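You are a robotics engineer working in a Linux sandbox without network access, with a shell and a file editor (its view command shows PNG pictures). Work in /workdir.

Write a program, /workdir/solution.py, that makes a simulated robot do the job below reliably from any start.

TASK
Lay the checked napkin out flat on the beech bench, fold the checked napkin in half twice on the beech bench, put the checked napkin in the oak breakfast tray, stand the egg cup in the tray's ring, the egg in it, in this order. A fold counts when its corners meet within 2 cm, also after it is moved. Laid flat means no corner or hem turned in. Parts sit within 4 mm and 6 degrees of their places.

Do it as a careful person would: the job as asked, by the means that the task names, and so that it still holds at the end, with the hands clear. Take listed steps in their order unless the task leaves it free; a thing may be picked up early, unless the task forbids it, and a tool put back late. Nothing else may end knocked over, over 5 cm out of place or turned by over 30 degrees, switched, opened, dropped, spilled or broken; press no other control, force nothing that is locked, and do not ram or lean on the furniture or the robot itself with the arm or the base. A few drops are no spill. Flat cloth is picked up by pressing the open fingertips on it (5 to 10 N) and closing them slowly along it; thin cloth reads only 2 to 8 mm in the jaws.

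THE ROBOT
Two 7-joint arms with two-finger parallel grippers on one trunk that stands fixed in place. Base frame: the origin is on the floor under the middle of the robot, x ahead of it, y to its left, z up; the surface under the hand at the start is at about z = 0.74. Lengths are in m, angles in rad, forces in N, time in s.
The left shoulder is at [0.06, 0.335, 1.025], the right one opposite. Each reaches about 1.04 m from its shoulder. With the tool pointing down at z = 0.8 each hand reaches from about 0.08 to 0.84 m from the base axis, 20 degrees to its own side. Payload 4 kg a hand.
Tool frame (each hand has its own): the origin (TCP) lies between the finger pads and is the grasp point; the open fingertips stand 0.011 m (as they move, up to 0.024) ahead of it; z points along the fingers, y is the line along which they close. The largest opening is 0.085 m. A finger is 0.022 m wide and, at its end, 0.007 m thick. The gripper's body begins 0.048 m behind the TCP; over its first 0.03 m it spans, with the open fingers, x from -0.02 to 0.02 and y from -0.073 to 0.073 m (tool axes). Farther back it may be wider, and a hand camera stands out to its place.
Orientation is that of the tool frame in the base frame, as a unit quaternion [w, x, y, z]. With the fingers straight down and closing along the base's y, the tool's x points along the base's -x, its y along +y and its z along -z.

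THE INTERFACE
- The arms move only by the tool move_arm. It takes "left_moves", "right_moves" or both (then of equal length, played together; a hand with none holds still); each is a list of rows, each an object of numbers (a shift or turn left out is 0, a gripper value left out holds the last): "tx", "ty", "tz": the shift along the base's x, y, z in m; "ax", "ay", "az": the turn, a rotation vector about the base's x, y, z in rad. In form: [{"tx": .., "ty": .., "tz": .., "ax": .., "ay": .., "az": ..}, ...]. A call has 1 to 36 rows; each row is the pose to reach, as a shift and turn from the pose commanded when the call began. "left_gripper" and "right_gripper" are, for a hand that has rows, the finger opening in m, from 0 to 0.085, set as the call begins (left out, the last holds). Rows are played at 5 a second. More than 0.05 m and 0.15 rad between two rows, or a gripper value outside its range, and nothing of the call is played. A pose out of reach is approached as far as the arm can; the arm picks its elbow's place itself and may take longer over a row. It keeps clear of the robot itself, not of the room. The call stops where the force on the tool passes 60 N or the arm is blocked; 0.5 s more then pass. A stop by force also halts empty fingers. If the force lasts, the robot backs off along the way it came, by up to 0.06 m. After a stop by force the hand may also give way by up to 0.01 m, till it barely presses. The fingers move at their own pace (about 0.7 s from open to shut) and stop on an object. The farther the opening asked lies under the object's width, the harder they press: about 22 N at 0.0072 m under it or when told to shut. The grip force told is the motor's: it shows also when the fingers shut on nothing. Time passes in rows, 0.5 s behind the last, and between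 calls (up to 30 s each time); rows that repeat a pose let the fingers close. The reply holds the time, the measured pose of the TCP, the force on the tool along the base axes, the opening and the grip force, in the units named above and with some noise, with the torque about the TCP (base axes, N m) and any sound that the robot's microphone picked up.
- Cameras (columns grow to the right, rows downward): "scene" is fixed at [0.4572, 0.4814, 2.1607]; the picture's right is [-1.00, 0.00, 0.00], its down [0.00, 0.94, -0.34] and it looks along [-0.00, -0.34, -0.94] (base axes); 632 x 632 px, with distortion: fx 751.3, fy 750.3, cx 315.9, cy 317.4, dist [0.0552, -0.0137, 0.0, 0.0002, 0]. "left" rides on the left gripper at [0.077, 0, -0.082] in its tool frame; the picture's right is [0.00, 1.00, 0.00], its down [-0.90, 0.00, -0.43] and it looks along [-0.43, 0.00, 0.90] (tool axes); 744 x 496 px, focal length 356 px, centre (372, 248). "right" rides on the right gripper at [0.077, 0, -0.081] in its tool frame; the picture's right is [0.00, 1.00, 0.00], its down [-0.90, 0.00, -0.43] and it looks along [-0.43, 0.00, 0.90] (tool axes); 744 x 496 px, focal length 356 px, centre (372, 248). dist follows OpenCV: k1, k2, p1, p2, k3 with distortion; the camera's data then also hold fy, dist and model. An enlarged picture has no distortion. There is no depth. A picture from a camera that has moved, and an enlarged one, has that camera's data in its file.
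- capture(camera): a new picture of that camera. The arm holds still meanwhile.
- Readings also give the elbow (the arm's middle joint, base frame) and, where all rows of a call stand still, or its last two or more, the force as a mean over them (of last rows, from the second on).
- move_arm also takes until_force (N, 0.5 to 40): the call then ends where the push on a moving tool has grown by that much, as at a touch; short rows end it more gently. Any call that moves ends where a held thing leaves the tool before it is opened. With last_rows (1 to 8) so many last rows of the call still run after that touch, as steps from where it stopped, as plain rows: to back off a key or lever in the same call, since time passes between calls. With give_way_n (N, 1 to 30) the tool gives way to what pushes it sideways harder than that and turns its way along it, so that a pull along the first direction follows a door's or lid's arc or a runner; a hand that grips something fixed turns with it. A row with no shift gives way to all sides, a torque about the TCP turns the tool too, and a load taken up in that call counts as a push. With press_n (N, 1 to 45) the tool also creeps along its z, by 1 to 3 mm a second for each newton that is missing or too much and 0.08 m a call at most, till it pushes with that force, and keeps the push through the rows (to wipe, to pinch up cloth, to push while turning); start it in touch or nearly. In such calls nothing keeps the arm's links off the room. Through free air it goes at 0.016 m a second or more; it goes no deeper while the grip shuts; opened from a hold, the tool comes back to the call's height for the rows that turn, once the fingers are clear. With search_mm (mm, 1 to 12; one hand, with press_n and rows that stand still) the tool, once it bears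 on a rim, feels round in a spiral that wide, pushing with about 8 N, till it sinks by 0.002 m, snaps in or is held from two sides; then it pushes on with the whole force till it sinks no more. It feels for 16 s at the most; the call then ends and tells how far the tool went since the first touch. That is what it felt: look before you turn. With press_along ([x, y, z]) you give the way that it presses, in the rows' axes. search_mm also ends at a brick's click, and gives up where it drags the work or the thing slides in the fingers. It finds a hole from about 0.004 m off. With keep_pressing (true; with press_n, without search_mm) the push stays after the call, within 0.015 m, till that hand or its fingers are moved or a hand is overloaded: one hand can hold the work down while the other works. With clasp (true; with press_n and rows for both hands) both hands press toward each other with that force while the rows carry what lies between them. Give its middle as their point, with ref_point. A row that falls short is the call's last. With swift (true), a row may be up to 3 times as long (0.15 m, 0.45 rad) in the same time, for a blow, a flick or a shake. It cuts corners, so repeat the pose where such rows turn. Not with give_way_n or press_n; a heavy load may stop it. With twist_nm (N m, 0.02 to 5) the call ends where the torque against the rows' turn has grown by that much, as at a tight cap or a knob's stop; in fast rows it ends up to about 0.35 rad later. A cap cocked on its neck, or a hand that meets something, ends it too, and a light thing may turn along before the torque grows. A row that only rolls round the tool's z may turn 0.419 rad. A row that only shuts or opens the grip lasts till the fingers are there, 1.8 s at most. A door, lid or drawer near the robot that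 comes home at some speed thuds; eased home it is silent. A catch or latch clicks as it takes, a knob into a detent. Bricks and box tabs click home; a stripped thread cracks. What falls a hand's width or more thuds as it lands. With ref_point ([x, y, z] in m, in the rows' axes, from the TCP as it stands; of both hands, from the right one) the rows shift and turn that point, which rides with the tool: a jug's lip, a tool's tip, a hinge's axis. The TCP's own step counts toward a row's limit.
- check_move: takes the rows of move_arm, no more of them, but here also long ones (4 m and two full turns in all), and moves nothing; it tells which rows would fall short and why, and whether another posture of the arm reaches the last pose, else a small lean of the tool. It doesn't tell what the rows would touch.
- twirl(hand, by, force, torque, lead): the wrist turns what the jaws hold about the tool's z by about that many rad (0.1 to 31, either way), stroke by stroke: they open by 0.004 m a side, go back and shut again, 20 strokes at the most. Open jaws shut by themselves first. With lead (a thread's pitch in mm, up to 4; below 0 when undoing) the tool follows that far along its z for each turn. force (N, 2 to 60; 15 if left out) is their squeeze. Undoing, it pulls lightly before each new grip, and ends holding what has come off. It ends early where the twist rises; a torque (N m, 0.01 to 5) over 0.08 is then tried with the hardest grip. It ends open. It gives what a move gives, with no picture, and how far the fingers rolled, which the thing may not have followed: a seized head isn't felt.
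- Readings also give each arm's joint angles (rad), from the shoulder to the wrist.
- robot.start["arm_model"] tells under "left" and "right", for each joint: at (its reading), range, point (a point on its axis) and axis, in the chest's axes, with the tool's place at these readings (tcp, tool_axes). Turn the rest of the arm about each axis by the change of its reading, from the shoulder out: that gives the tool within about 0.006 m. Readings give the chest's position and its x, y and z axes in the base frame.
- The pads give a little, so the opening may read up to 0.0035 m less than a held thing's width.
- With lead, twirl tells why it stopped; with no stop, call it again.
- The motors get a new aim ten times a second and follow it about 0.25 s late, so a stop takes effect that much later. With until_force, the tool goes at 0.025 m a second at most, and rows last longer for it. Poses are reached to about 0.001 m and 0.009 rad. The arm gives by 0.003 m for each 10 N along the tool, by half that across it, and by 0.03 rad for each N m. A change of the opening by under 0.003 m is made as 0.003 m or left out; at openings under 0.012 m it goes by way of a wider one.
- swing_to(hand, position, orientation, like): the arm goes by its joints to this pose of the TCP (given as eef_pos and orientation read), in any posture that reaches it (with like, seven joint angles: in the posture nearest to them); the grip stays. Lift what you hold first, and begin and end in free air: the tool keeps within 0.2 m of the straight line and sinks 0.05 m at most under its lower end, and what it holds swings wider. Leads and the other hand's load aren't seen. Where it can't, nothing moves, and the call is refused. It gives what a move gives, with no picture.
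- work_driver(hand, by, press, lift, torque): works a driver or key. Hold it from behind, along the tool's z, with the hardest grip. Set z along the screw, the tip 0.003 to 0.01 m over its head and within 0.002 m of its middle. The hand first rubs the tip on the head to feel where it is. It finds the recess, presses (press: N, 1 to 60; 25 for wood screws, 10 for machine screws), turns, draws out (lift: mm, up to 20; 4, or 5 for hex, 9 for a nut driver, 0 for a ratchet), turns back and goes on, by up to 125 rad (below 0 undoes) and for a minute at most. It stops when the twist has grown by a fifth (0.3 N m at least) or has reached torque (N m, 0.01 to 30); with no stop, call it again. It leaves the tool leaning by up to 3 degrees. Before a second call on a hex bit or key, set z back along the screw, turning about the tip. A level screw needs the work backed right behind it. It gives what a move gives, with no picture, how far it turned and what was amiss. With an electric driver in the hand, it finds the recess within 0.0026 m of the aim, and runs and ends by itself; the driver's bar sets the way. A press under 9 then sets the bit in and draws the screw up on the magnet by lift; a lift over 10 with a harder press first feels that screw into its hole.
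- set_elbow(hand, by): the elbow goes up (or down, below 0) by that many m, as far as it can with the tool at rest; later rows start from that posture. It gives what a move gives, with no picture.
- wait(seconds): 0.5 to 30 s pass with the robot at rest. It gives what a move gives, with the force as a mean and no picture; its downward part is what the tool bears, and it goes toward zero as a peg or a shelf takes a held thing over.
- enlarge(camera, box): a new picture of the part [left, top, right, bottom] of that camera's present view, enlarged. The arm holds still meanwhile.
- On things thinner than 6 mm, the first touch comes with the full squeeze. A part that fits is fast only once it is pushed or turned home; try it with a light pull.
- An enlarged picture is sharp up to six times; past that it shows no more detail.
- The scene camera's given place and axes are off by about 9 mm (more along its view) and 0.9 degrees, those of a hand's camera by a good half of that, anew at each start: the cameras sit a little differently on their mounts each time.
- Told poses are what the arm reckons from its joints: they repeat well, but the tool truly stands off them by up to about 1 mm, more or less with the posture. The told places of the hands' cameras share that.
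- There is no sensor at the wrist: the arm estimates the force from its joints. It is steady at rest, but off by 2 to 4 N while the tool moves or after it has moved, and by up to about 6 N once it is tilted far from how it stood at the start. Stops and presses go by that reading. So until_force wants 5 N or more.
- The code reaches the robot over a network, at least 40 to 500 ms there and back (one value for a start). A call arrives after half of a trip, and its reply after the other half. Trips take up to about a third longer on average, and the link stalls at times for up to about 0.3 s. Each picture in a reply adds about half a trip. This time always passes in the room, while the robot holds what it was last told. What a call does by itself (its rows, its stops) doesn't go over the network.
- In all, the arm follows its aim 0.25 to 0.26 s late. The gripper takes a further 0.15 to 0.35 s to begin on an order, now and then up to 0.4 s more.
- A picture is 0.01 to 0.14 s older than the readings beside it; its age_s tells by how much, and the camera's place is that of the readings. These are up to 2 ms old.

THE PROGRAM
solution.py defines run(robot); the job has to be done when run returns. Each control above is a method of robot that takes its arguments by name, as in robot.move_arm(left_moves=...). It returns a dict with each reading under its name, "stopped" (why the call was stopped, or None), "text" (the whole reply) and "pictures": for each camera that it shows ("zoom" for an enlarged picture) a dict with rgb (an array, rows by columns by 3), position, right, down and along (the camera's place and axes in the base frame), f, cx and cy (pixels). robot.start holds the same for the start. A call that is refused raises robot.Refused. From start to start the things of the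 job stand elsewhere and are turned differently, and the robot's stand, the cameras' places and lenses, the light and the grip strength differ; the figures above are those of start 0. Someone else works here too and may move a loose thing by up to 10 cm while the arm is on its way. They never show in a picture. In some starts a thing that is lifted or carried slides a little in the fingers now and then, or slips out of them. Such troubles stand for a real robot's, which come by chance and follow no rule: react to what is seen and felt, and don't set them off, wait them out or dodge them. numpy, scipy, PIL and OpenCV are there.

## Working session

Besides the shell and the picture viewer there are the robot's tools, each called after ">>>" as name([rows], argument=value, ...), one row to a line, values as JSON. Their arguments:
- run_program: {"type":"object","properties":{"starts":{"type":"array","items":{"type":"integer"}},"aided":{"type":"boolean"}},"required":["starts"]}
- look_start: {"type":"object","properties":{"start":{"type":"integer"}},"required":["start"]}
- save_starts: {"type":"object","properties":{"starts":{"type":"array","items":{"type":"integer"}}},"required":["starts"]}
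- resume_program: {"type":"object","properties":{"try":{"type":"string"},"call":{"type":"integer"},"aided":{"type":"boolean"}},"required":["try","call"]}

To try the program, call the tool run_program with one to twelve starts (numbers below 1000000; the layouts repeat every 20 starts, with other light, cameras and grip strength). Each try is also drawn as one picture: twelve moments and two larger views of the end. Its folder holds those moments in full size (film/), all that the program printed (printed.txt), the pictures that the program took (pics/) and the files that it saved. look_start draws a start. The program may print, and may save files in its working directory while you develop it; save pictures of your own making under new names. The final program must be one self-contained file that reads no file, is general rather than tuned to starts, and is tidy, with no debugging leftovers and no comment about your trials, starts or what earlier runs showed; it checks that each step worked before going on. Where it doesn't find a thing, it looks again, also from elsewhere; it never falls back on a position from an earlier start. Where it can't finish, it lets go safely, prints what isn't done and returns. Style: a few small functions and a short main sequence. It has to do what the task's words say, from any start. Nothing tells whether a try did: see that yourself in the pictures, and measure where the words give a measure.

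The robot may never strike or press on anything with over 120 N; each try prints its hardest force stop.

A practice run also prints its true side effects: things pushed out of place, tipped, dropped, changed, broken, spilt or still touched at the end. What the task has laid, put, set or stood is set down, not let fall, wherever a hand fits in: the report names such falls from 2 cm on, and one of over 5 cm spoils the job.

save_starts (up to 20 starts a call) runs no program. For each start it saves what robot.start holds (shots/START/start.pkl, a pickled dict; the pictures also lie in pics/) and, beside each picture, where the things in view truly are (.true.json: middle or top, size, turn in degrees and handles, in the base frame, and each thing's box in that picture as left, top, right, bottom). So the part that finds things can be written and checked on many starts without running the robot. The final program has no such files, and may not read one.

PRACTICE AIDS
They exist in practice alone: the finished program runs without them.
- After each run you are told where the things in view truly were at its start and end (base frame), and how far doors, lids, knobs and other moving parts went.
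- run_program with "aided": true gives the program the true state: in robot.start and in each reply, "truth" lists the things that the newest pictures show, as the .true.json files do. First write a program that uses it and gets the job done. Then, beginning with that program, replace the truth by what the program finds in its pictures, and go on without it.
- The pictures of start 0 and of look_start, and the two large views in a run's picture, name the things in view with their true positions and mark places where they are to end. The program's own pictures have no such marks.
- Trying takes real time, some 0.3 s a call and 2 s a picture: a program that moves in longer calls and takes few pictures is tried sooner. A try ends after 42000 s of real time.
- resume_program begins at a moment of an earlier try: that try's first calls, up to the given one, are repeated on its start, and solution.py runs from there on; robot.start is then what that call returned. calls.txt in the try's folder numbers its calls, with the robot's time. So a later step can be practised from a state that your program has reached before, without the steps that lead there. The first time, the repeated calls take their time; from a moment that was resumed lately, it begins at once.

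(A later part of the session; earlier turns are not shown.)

View /tmp/a.png

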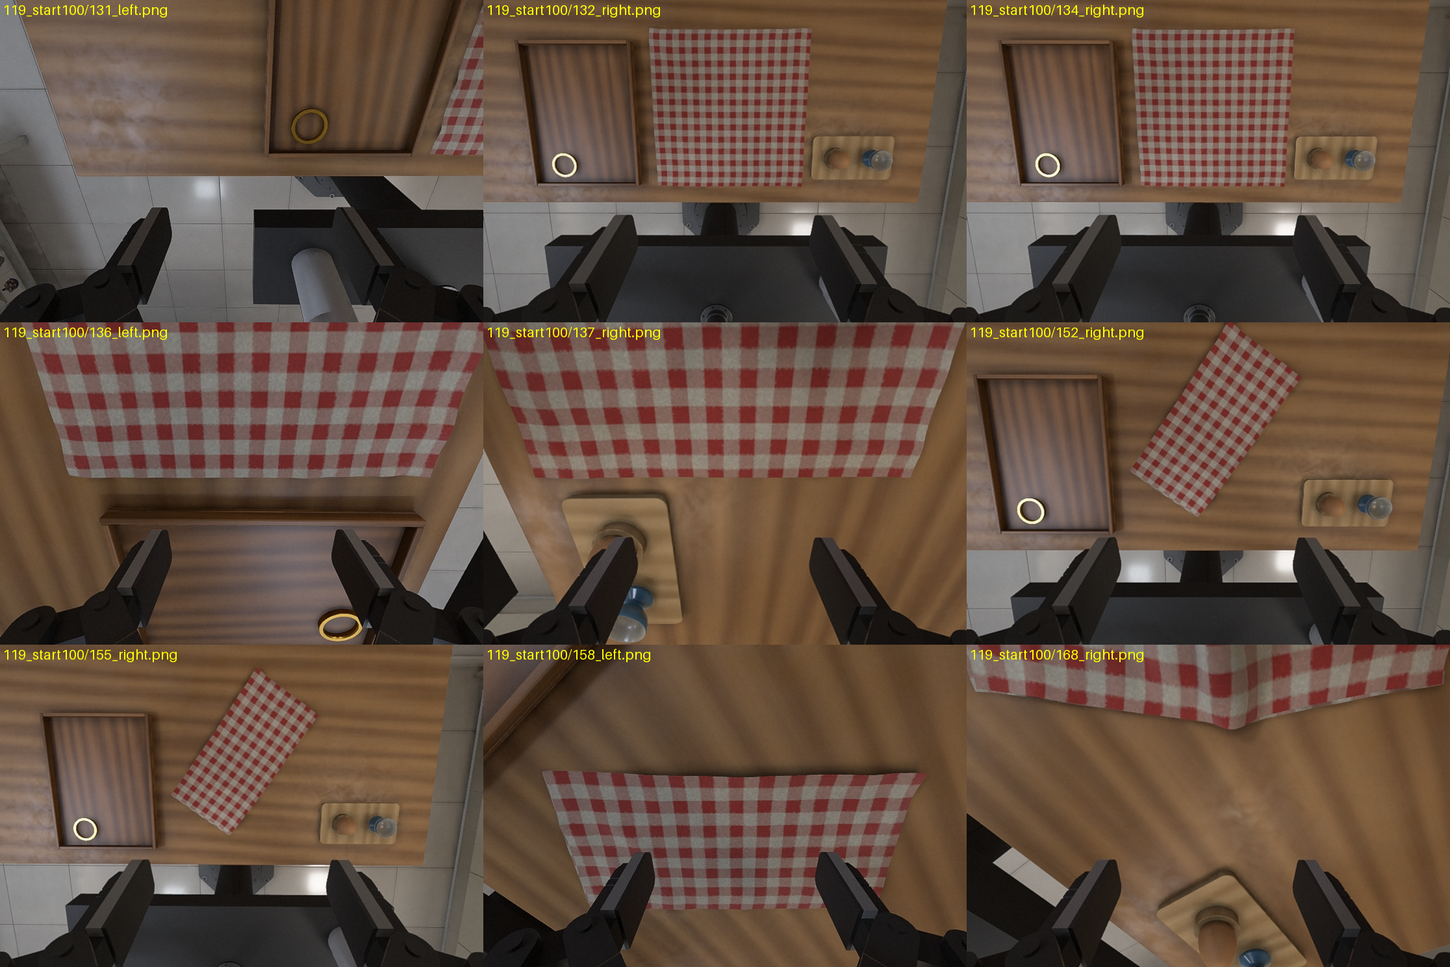

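```bash
cd /workdir; ls; ls dev; ls -d runs/* 2>/dev/null | tail -5; cat dev/build.sh; wc -l dev/p*.py
```

```text
__pycache__
dev
pics
runs
shots
solution.py
start0
act1.py
build.sh
cal.py
crop.py
e1.py
e10.py
e11.py
e2.py
e3.py
e4.py
e5.py
e6.py
e7.py
e8.py
e9.py
ids.py
kin.py
last.sh
ld.py
lib0.py
lib1.py
lock
log.py
m.py
mock.py
p1_vision.py
p2_arms.py
p3_napkin.py
p3_old.py
p3_v2.py
p3_v3.py
p3_v4.py
p4_egg.py
sv.py
t1.py
t2.py
t3.py
t4.py
tops.py
vis.py
x1.py
x10.py
x11.py
x12.py
x13.py
x14.py
x15.py
x16.py
x17.py
x18.py
x19.py
x2.py
x20.py
x21.py
x22.py
x23.py
x24.py
x25.py
x3.py
x4.py
x5.py
x6.py
x7.py
x8.py
x9.py
zm.py
runs/115_start100
runs/116_start100
runs/117_start100
runs/118_start100
runs/119_start100
#!/bin/bash
cd /workdir; cat dev/p1_vision.py dev/p2_arms.py dev/p3_napkin.py dev/p4_egg.py dev/log.py dev/$1.py > solution.py; python3 -c "import solution"
   366 dev/p1_vision.py
   161 dev/p2_arms.py
   416 dev/p3_napkin.py
   325 dev/p3_old.py
   343 dev/p3_v2.py
   451 dev/p3_v3.py
   384 dev/p3_v4.py
   132 dev/p4_egg.py
  2578 total
```

```bash
cd /workdir; cat dev/p3_napkin.py
```

```text
# ---------------------------------------------------------------- the bench

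def locate(arms, name, size, step, guess, hand):
    """Find the tray or the board, looking from other places where the first picture doesn't show it well."""
    seen = Frame(np.array(guess), 0.0, 0.0)
    for shift in ((0, 0), None, (0, 0.2), (0, -0.2), (0.2, 0), (0, 0.45), (0, -0.45)):
        xy = seen.xy if shift is None else np.add(guess, shift)
        seen = find_rectangle(arms.look_at(xy, 0.44, hand), size, xy, 0.42, step)
        if seen.match > 0.6:
            return seen
    raise Trouble(f'the {name} is not in sight')


class Site:
    """The tray, the board, and the free place between them where the napkin is spread."""

    def __init__(self, arms):
        self.tray = locate(arms, 'tray', TRAY, 0.07, (0.45, 0.36), 'left')
        self.board = locate(arms, 'egg board', BOARD, -0.05, (0.42, -0.26), 'right')
        tray, board = rectangle(TRAY, self.tray), rectangle(BOARD, self.board)
        self.y = (tray[:, 1].min() - RIM + board[:, 1].max()) / 2
        self.near = max(0.32, tray[:, 0].min() - 0.01)
        self.middle = np.array([self.near + NAPKIN / 2, self.y])
        self.past_board = board[:, 0].max()

    def room(self, xy):
        """The least distance from a point to the tray and the board."""
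        return -max(depth_in(TRAY + 2 * RIM, self.tray, xy), depth_in(BOARD, self.board, xy))

    def napkin_place(self):
        return self.tray.xy + 0.038 * unit(self.tray.turn)


# ---------------------------------------------------------------- handling cloth

# Ways of laying down what two hands hold: distance still to go, height, and lean of the fingers along the way.
TRIANGLE = [(0.34, 0.356, 0), (0.32, 0.296, 0), (0.05, 0.036, 0), (0, 0.012, 0)]
CURTAIN = np.array([(0.43, 0.39, -0.75), (0.425, 0.36, -0.75), (0.35, 0.315, -0.6), (0.09, 0.065, -0.1), (0.02, 0.02, 0)])
HALVES = np.array([(0.27, 0.215, 0), (0.27, 0.176, 0), (0.18, 0.141, -0.1), (0.085, 0.086, -0.2), (0.005, 0.016, -0.4), (0, 0.006, -0.4)])
QUARTERS = [(0.23, 0.2, 0, 0), (0.23, 0.158, 0, 0.1), (0.16, 0.126, -0.1, 0.4), (0.085, 0.077, -0.3, 0.7), (0.025, 0.02, -0.6, 1), (0, 0.012, -0.6, 1)]


def survey(arms, site, guess, height=0.46):
    """The whole napkin, in one picture if it can be had."""
    cloth = None
    for xy in (guess, None, site.middle, site.middle + (0.15, -0.35), site.tray.xy):
        if xy is None and cloth is None:
            continue
        pic = arms.look_at(cloth.centre if xy is None else xy, height)
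        wide = see_napkin(pic, site.middle, 0.7, 0.003)
        cloth = wide and see_napkin(pic, wide.centre, 0.36)
        if cloth and (cloth.whole or xy is None):
            return cloth
        height = 0.48
    if cloth is None:
        raise Trouble('the napkin is not in sight')
    return cloth


def spot(hand, xy, heading, period=2 * np.pi):
    """A pose just over the cloth, with both fingertips equally high."""
    heading = easy(hand, xy, heading, period)
    return leaned(hand, pose(xy, 0.004, heading), unit(heading))


def can_pinch(site, hand, p):
    tips = p[:2] + np.outer([-0.027, 0.027], left_of(unit(p[3])))
    return reaches(hand, p) and norm(p[4:]) < 0.5 and min(map(site.room, tips)) > 0.018


def close_look(arms, spots):
    """Bring the open hands over their spots; gives the napkin as each of them sees it from there."""
    arms.travel({h: raised(spots[h], 0.11) if h in spots else arms.aim[h] for h in HANDS})
    views = {h: see_napkin(arms.look(h), p[:2], 0.13) for h, p in spots.items()}
    if not all(views.values()):
        raise Trouble('the napkin is not where it was')
    return views


def shut(arms, hands, opening, toward=None):
    """Shut the jaws slowly while they press on the cloth.

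    With `toward` (a direction for each hand), the finger on that side stays where it is and the other comes to it.
    """
    arms.still(hands, 4, press_n=9)
    for share in (2 / 3, 1 / 3, 0):
        arms.play({h: [moved(arms.aim[h], s * opening * toward[h]) for s in (1 / 12, 1 / 6)] if toward else [arms.aim[h]] for h in hands},
                  share * opening, press_n=9)


def pinch(arms, spots, opening, rise=0.03):
    """Gather the cloth between the fingertips and lift it a little."""
    arms.travel({h: raised(p, 0.03) for h, p in spots.items()}, opening)
    arms.go(spots)
    shut(arms, spots, opening)
    arms.lift(spots, rise, 0.0, 0.015)
    if not all(map(arms.holds, spots)):
        raise Trouble('a pinch took no cloth')


def unpinch(arms, opening, outward):
    """Open the jaws while they press, which draws the gathered cloth flat again, each hand going its way outward."""
    arms.still(HANDS, 4, press_n=6)
    for share in (1 / 2, 1):
        arms.play({h: [moved(arms.aim[h], s * opening * outward[h]) for s in (0, 1 / 8, 1 / 4)] for h in HANDS}, share * opening, press_n=6)
    arms.lift(HANDS, 0.05)


def drape(arms, end, way, path, span=None):
    """Lift what both hands hold, turn it across `way`, and lay it down so that the held edge comes to `end`."""
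    start = dict(arms.aim)
    line, middle = start['left'][:2] - start['right'][:2], (start['left'][:2] + start['right'][:2]) / 2
    turn = wrap(bearing(left_of(way)) - bearing(line), 0, np.pi)
    top, (_, peak, tilt) = end - path[0][0] * way, path[0]
    rising = [(0, 0.3), (0, 0.9), (0.1, 1)] if span is None else [(0.1, 0.37), (0.4, 0.66), (0.7, 0.85)]
    steps = [(middle + s * (top - middle), up * peak, s * tilt, s) for s, up in rising]
    steps += [(end - ahead * way, height, lean, 1) for ahead, height, lean in path]

    def poses(hand):
        splay = start[hand][4:] @ along(line) if norm(line) < 0.22 else 0
        for xy, height, lean, share in steps:
            across = unit(bearing(line) + share * turn)
            half = (norm(line) + share * ((span or norm(line)) - norm(line))) / 2
            yield pose(xy + SIDE[hand] * half * across, height, start[hand][3] + share * turn, lean * way + splay * across)
    arms.go({h: list(poses(h))[:4] for h in HANDS}, step=0.04, rest=3)
    if V.get('hang'): R.enlarge(camera='scene', box=[230, 150, 430, 350]); rel('hangs', arms)
    if not all(map(arms.holds, HANDS)):
        raise Trouble('the napkin slipped')
    arms.go({h: list(poses(h))[4:] for h in HANDS}, step=0.03)


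def release(arms, hands):
    arms.still(hands, 1, 0.04)
    arms.lift(hands, 0.05)


def set_down(arms, site):
    """Bring whatever the hands still hold of the napkin down to the free place, and let go."""
    holding = [h for h in HANDS if arms.holds(h)]
    idle = [h for h in HANDS if h not in holding]
    if idle:
        arms.lift(idle, 0.05, OPEN)
        arms.travel({h: parked(h) for h in idle})
    if holding and max(arms.aim[h][2] for h in holding) < BENCH + 0.045:
        arms.go({h: pose(arms.aim[h], 0.012, arms.aim[h][3], arms.aim[h][4:]) for h in holding})
    elif holding:
        shift = site.middle - np.mean([arms.aim[h][:2] for h in holding], 0)
        arms.go({h: [raised(arms.aim[h], 0.06), pose(arms.aim[h][:2] + shift, arms.aim[h][2] - BENCH + 0.06, arms.aim[h][3]),
                     pose(arms.aim[h][:2] + shift + (0.1, 0), 0.03, arms.aim[h][3])] for h in holding})
    if holding:
        release(arms, holding)


# ---------------------------------------------------------------- spreading the napkin

def corner_spot(tip):
    inward = along(tip.back + tip.ahead)
    return spot('right', tip.xy + 0.037 * inward, bearing(inward), np.pi), bearing(-inward)


def open_out(arms, site, cloth):
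    """Hang the napkin by a corner, draw it out on the bench, take it near its tail too, and lay it out as a triangle."""
    tips = [t for t in cloth.tips if can_pinch(site, 'right', corner_spot(t)[0])]
    if not tips:
        return fetch(arms, site, cloth)
    p, outward = corner_spot(max(tips, key=lambda t: cloth.promise(t) - 6 * norm(t.xy - (site.near, site.y))))
    arms.travel({'left': parked('left'), 'right': raised(p, 0.11)})
    pinch(arms, {'right': p}, 0.045)
    heading = min((-np.pi / 2, np.pi / 2), key=lambda a: abs(wrap(a + np.pi / 2 - p[3] + outward)))
    x, y = site.past_board + 0.145, min(site.y + 0.115, 0.1)
    arms.go({'right': [raised(p, 0.16), pose((x, y), 0.5, heading, (0.4, 0.45))]}, rest=2)
    arms.go({'right': [pose((x, y - 0.06), 0.43, heading, (0.3, 0.35)), pose((x + 0.02, y - 0.5), 0.06, heading)]}, step=0.04)
    pinch(arms, {'left': tail_spot(arms, (x - 0.03, y - 0.08))}, 0.05)
    span = norm(arms.aim['left'][:2] - arms.aim['right'][:2]) - 0.005
    drape(arms, np.array([site.near + 0.355, site.y - 0.115]), unit(0), TRIANGLE, span)
    release(arms, HANDS)


def tail_spot(arms, near):
    """A spot on the far edge of the drawn-out napkin, a hand's width from its tail."""
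    arms.travel({'left': above(near, 0.32)})
    view = see_napkin(arms.look('left'), near, 0.25)
    if view is None or not arms.holds('right'):
        raise Trouble('the napkin slipped')
    i = np.argmax(norm(view.edge - arms.aim['right'][:2])) - 105
    edge = view.piece(i - 20, i + 21)
    way = along(edge[-1] - edge[0])
    return spot('left', edge.mean(0) + 0.003 * left_of(way), bearing(way), np.pi)


def fetch(arms, site, cloth):
    """Draw the napkin by its body to the free place, where its corners can be had."""
    inside = cloth.top.xy(np.argwhere(shrink(cloth.mask, 15))[::200])
    options = [(h, spot(h, xy, 0, np.pi)) for h in HANDS for xy in inside]
    options = [(h, p) for h, p in options if can_pinch(site, h, p) or reaches(h, p) and depth_in(TRAY, site.tray, p[:2]) > 0.06]
    if not options:
        raise Trouble('the napkin is out of reach')
    hand, p = max(options, key=lambda o: site.room(o[1][:2]) - 2 * norm(o[1][:2] - cloth.centre) - norm(o[1][4:]))
    arms.travel({h: raised(p, 0.11) if h == hand else parked(h) for h in HANDS})
    arms.go({hand: raised(p, 0.04)}, 0.06)
    arms.go({hand: p}, until_force=8)
    pinch(arms, {hand: arms.aim[hand]}, 0.06)
    arms.lift([hand], 0.25, step=0.045)
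    set_down(arms, site)


Hold = namedtuple('Hold', 'spots way shift full merit')


V = dict(pinch='across', end='press', splay=0.45, yaw=0.45, off=0.0)
NIP = 0.032                     # opening of the jaws for the pinch at a corner


def hem_holds(site, cloth):
    """The ways in which both hands can take a hem near its ends."""
    for hem in cloth.hems():
        length = norm(hem.ends[1] - hem.ends[0])
        a, b, turn = {'across': (0.013, 0.028, 0), 'diag': (0.0215, 0.0215, np.pi / 4), 'along': (0.028, 0.013, np.pi / 2)}[V['pinch']]
        places = [(xy + a * sense * way + b * left_of(way), bearing(sense * way) - sense * turn + np.pi * (length < 0.27), left_of(way))
                  for xy, way, sense in zip(hem.ends, hem.ways, (hem.sense, -hem.sense))]
        for side in (1, -1):
            (left, _, inward), (right, _, _) = places[::side]
            line = left - right
            spots = {h: spot(h, xy, heading, 2 * np.pi if turn < 1 else np.pi) for h, (xy, heading, _) in zip(HANDS, places[::side])}
            if line[1] > 0.01 and all(can_pinch(site, h, p) for h, p in spots.items()):
                full = length > 0.335
                yield Hold(spots, np.sign(inward @ left_of(line)), side * max(0, NAPKIN - length) / 2, full,
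                           hem.clean + 2 * full + 10 * min(length, 0.36) + line[1])


def hang_flat(arms, site, hold):
    """Lift the napkin by a hem and lay it down like a curtain, the same face up."""
    pinch(arms, hold.spots, NIP)
    span = norm(hold.spots['left'][:2] - hold.spots['right'][:2]) - {'across': 0.003, 'diag': 0.024, 'along': 0.032}[V['pinch']]
    way = np.array([hold.way, 0])
    drape(arms, site.middle + (NAPKIN / 2 - 0.03) * way + (0, hold.shift), way, CURTAIN * [1, 1, hold.way < 0], span)
    jaws = {h: left_of(unit(arms.aim[h][3])) for h in HANDS}
    outward = {h: jaws[h] * np.sign(jaws[h] @ (way + (0, SIDE[h]))) for h in HANDS}
    ends = {h: pose(arms.aim[h][:2] + 0.02 * way, 0.003, arms.aim[h][3]) for h in HANDS}
    if V['end'] == 'press':
        arms.go({h: [raised(moved(p, 0.012 * way), 0.012), moved(p, 0.012 * (way - outward[h]))] for h, p in ends.items()}, step=0.015)
        unpinch(arms, NIP + 0.008, outward)
    else:
        arms.go({h: p + np.r_[0, 0, 0.007, 0, 0.6 * outward[h]] for h, p in ends.items()})
        arms.still(HANDS, 1, 0.014)
        arms.go({h: raised(moved(arms.aim[h], -0.03 * outward[h]), 0.035) for h in HANDS}, step=0.015)


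def smoothing_strokes(site, cloth):
    """For a napkin that lies nearly flat: strokes that bring its two worst corners to where they belong.

    Each first goes inward, which rolls out a hem that is turned under, and then outward, which draws the cloth flat.
    """
    tips = cloth.four_tips()
    if not tips or cloth.area < 0.85 * NAPKIN ** 2:
        return None
    a, b, c, d = max((tips, tips[2:] + tips[:2]), key=lambda t: t[2].match + t[3].match + 20 * norm(t[2].xy - t[3].xy))
    if min(c.match, d.match) < 0.55 or norm(c.xy - d.xy) < 0.965 * NAPKIN:
        return None
    way = along(d.xy - c.xy)
    strokes = {}
    for hand, (tip, mate, sideways) in zip(HANDS, sorted([(a, d, -way), (b, c, way)], key=lambda t: -t[0].xy[1])):
        inward = np.array([sideways, -left_of(way)])
        corner = mate.xy + NAPKIN * left_of(way)
        lack = inward @ (tip.xy - corner)
        start = tip.xy + (0.008, 0.008) @ inward
        turn = start + np.clip(2.4 * (lack - 0.003), 0, 0.055) @ inward
        end = corner + (0.005, 0.005) @ inward
        strokes[hand] = [spot(hand, xy, bearing(way), np.pi) for xy in (start, turn, end)]
        if norm(lack) > 0.075 or min(site.room(start), site.room(end)) < 0.014:
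            return None
    return strokes


def smooth(arms, strokes):
    arms.travel({h: raised(s[0], 0.03) for h, s in strokes.items()}, 0.0)
    arms.go({h: s[0] for h, s in strokes.items()})
    arms.still(strokes, 3, press_n=4)
    arms.go({h: [moved(arms.aim[h], p - s[0]) for p in (s[1], s[1], s[2])] for h, s in strokes.items()}, step=0.012, press_n=4)
    arms.lift(strokes, 0.05)


def lies_flat(cloth):
    tips = cloth.four_tips()
    if not tips or min(t.match for t in tips) < 0.55:
        return False
    xy = np.array([t.xy for t in tips])
    return (abs(norm(xy - np.roll(xy, 1, 0)) / NAPKIN - 1).max() < 0.03 and abs(norm(xy[0] - xy[2]) - norm(xy[1] - xy[3])) < 0.014
            and min(cloth.hem_match(a, b) for a, b in zip(tips, tips[1:] + tips[:1])) > 0.3)


def spread(arms, site, cloth, steps):
    """One more step toward a flat napkin; `steps` names those before it, and this one is added."""
    strokes = smoothing_strokes(site, cloth)
    hold = max(hem_holds(site, cloth), key=lambda h: h.merit, default=None)
    hung = [step for step in steps if step != 'smooth']
    if strokes and steps[-2:] != ['smooth'] * 2:
        steps.append('smooth')
        smooth(arms, strokes)
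    elif hold and (hold.full or hung[-2:] != ['part hem'] * 2) and (len(hung) < 5 or 'corner' in hung[-5:]):
        steps.append('hem' if hold.full else 'part hem')
        hang_flat(arms, site, hold)
    else:
        steps.append('corner')
        open_out(arms, site, cloth)


# ---------------------------------------------------------------- folding the napkin

GATHER = 0.039                  # opening of the jaws for the pinch that starts a fold
ASLANT = 0.95                   # bearing from the hems of the doubled napkin to its fold
INSET = 0.016                   # from an edge to the middle of a finger that pinches it


def edge_near(view, xy, inward):
    """The point of the outline that lies from xy along `inward`."""
    edge = view.edge[norm(view.edge - xy) < 0.032]
    if not len(edge):
        raise Trouble('an edge is not where it was')
    return xy + np.median((edge - xy) @ inward) * inward


def middle_spots(arms, site, cloth, edges):
    """Spots at two opposite edges, on the line between the stripes that halves them; the jaws shut along the edges."""
    spots, reds, ways = {}, {}, {h: along(b.xy - a.xy) for h, (a, b) in edges.items()}
    near = norm(edges['left'][0].xy - edges['right'][1].xy) < 0.25
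    for hand, (a, b) in edges.items():
        way, middle = ways[hand], (a.xy + b.xy) / 2
        spots[hand] = spot(hand, middle + INSET * left_of(way), bearing(-left_of(way)), np.pi * (1 + near))
        reds[hand] = cloth.stripe_phase(middle, way) * way
        if not can_pinch(site, hand, spots[hand]):
            raise Trouble('the napkin lies out of reach')
    to_red = CHECK / 4 * np.sign((reds['left'] + reds['right']) @ way) * way
    spots = {h: moved(p, reds[h] - to_red) + np.r_[0, 0, 0, 0, 0.06 * near * left_of(ways[h])] for h, p in spots.items()}
    for hand, view in close_look(arms, spots).items():
        way, inward = ways[hand], left_of(ways[hand])
        xy = edge_near(view, spots[hand][:2], inward)
        spots[hand][:2] = xy + view.stripe_phase(xy + to_red, way) * way + INSET * inward
    return spots


def fold_once(arms, site, cloth):
    """Lift the flat napkin by the middles of two hems and lay it down doubled, its fold to the far left."""
    near_left, near_right, far_right, far_left = cloth.four_tips()
    pinch(arms, middle_spots(arms, site, cloth, {'left': (far_left, near_left), 'right': (near_right, far_right)}), GATHER)
    drape(arms, np.array([0.62, site.y + 0.055]), unit(ASLANT), HALVES)
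    release(arms, HANDS)


def raise_arch(arms, cloth):
    """Lift the middle of the fold with the left hand, which raises both hems opposite into an arch.

    Gives the middle of those hems, on top of the arch, and the direction into it.
    """
    near_left, near_right, far_right, far_left = (tip.xy for tip in cloth.four_tips(ASLANT))
    way = along(near_right + far_right - near_left - far_left)
    hems, fold, inward = (near_left + near_right) / 2, (far_left + far_right) / 2, left_of(way)
    to_red = np.sign(cloth.stripe_phase(hems, way) - cloth.stripe_phase(fold, -way)) * way
    p = spot('left', fold - INSET * inward, bearing(inward))
    arms.travel({'left': raised(p, 0.11), 'right': pose(hems - 0.05 * inward, 0.1, bearing(inward))})
    view = close_look(arms, {'left': p})['left']
    p[:2] = view.stripe_border(edge_near(view, p[:2], -inward), -inward, to_red) - INSET * inward
    pinch(arms, {'left': p}, GATHER, 0.008)
    arms.go({'left': pose(p, 0.065, p[3], p[4:])}, step=0.015, rest=1)
    hems = p[:2] - (NAPKIN / 2 - INSET) * inward
    view = see_napkin(arms.look('right'), hems, 0.1, height=0.03)
    if view is None or not arms.holds('left'):
        raise Trouble('the napkin slipped')
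    crown = view.edge[np.argmin(norm(view.edge - hems + 0.03 * inward))]
    out = view.stripe_border(hems + (crown - hems) @ inward * inward, inward, to_red)
    print('M', mm([(out - hems) @ inward, (out - hems) @ -way]), end=' ')
    return out, inward


def clamp_arch(arms, xy, inward):
    """Put one finger of the right hand into the arch and shut the other on it from above."""
    p = pose(xy + 0.022 * inward + V['off'] * left_of(inward), 0.029, bearing(inward) - np.pi / 2, inward)
    before = moved(p, -0.03 * inward)
    arms.go({'right': [raised(before, 0.04), raised(before, 0.003)]}, 0.045, rest=1)
    arms.go({'right': p}, step=0.012, rest=1)
    arms.still(['right'], 3, 0.0)
    if not arms.holds('right'):
        raise Trouble('the hems are not in the jaws')


def fold_again(arms, site, cloth):
    """Lift the doubled napkin by the middles of its fold and of its hems, and lay it down doubled again."""
    clamp_arch(arms, *raise_arch(arms, cloth))
    across, end = unit(V['yaw']), np.array([0.52, site.y + 0.08])
    way = left_of(across)
    ways = {h: [raised(p, BENCH + 0.11 - p[2])] for h, p in arms.aim.items()}
    for ahead, height, lean, roll in QUARTERS:
        xy = end - ahead * way
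        ways['left'].append(pose(xy + 0.147 * across, height, V['yaw'], lean * way))
        ways['right'].append(pose(xy + 0.008 * roll * way, height + 0.015 - 0.012 * roll, V['yaw'] + (roll - 1) * np.pi / 2, across))
    arms.go({h: w[:2] for h, w in ways.items()}, step=0.03, rest=3)
    if not all(map(arms.holds, HANDS)):
        raise Trouble('the napkin slipped')
    arms.look('right'); rel('hangs', arms)
    arms.go({h: w[2:] for h, w in ways.items()}, step=0.025, rest=1)
    arms.look('right'); rel('down', arms)
    arms.still(['right'], 2, 0.01)
    arms.go({'right': [raised(moved(arms.aim['right'], -back * across), up) for back, up in ((0.03, 0), (0.035, 0.04))]}, step=0.012)
    arms.look('right'); rel('out', arms)
    arms.still(['left'], 1, 0.03)
    arms.go({'left': [raised(moved(arms.aim['left'], on * way), up) for on, up in ((0.02, 0.004), (0.045, 0.03), (0.05, 0.08))]}, step=0.02)


def lies_folded(cloth, size, slack):
    """Whether the napkin fills a rectangle of this size, with at most `slack` sticking out."""
    box = cloth.box()
    sides = norm(box[[3, 1]] - box[0])
    excess = sides - size
    return cloth.whole and excess.max() < slack and excess.min() > -0.03 and cloth.area > 0.9 * sides.prod()
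```

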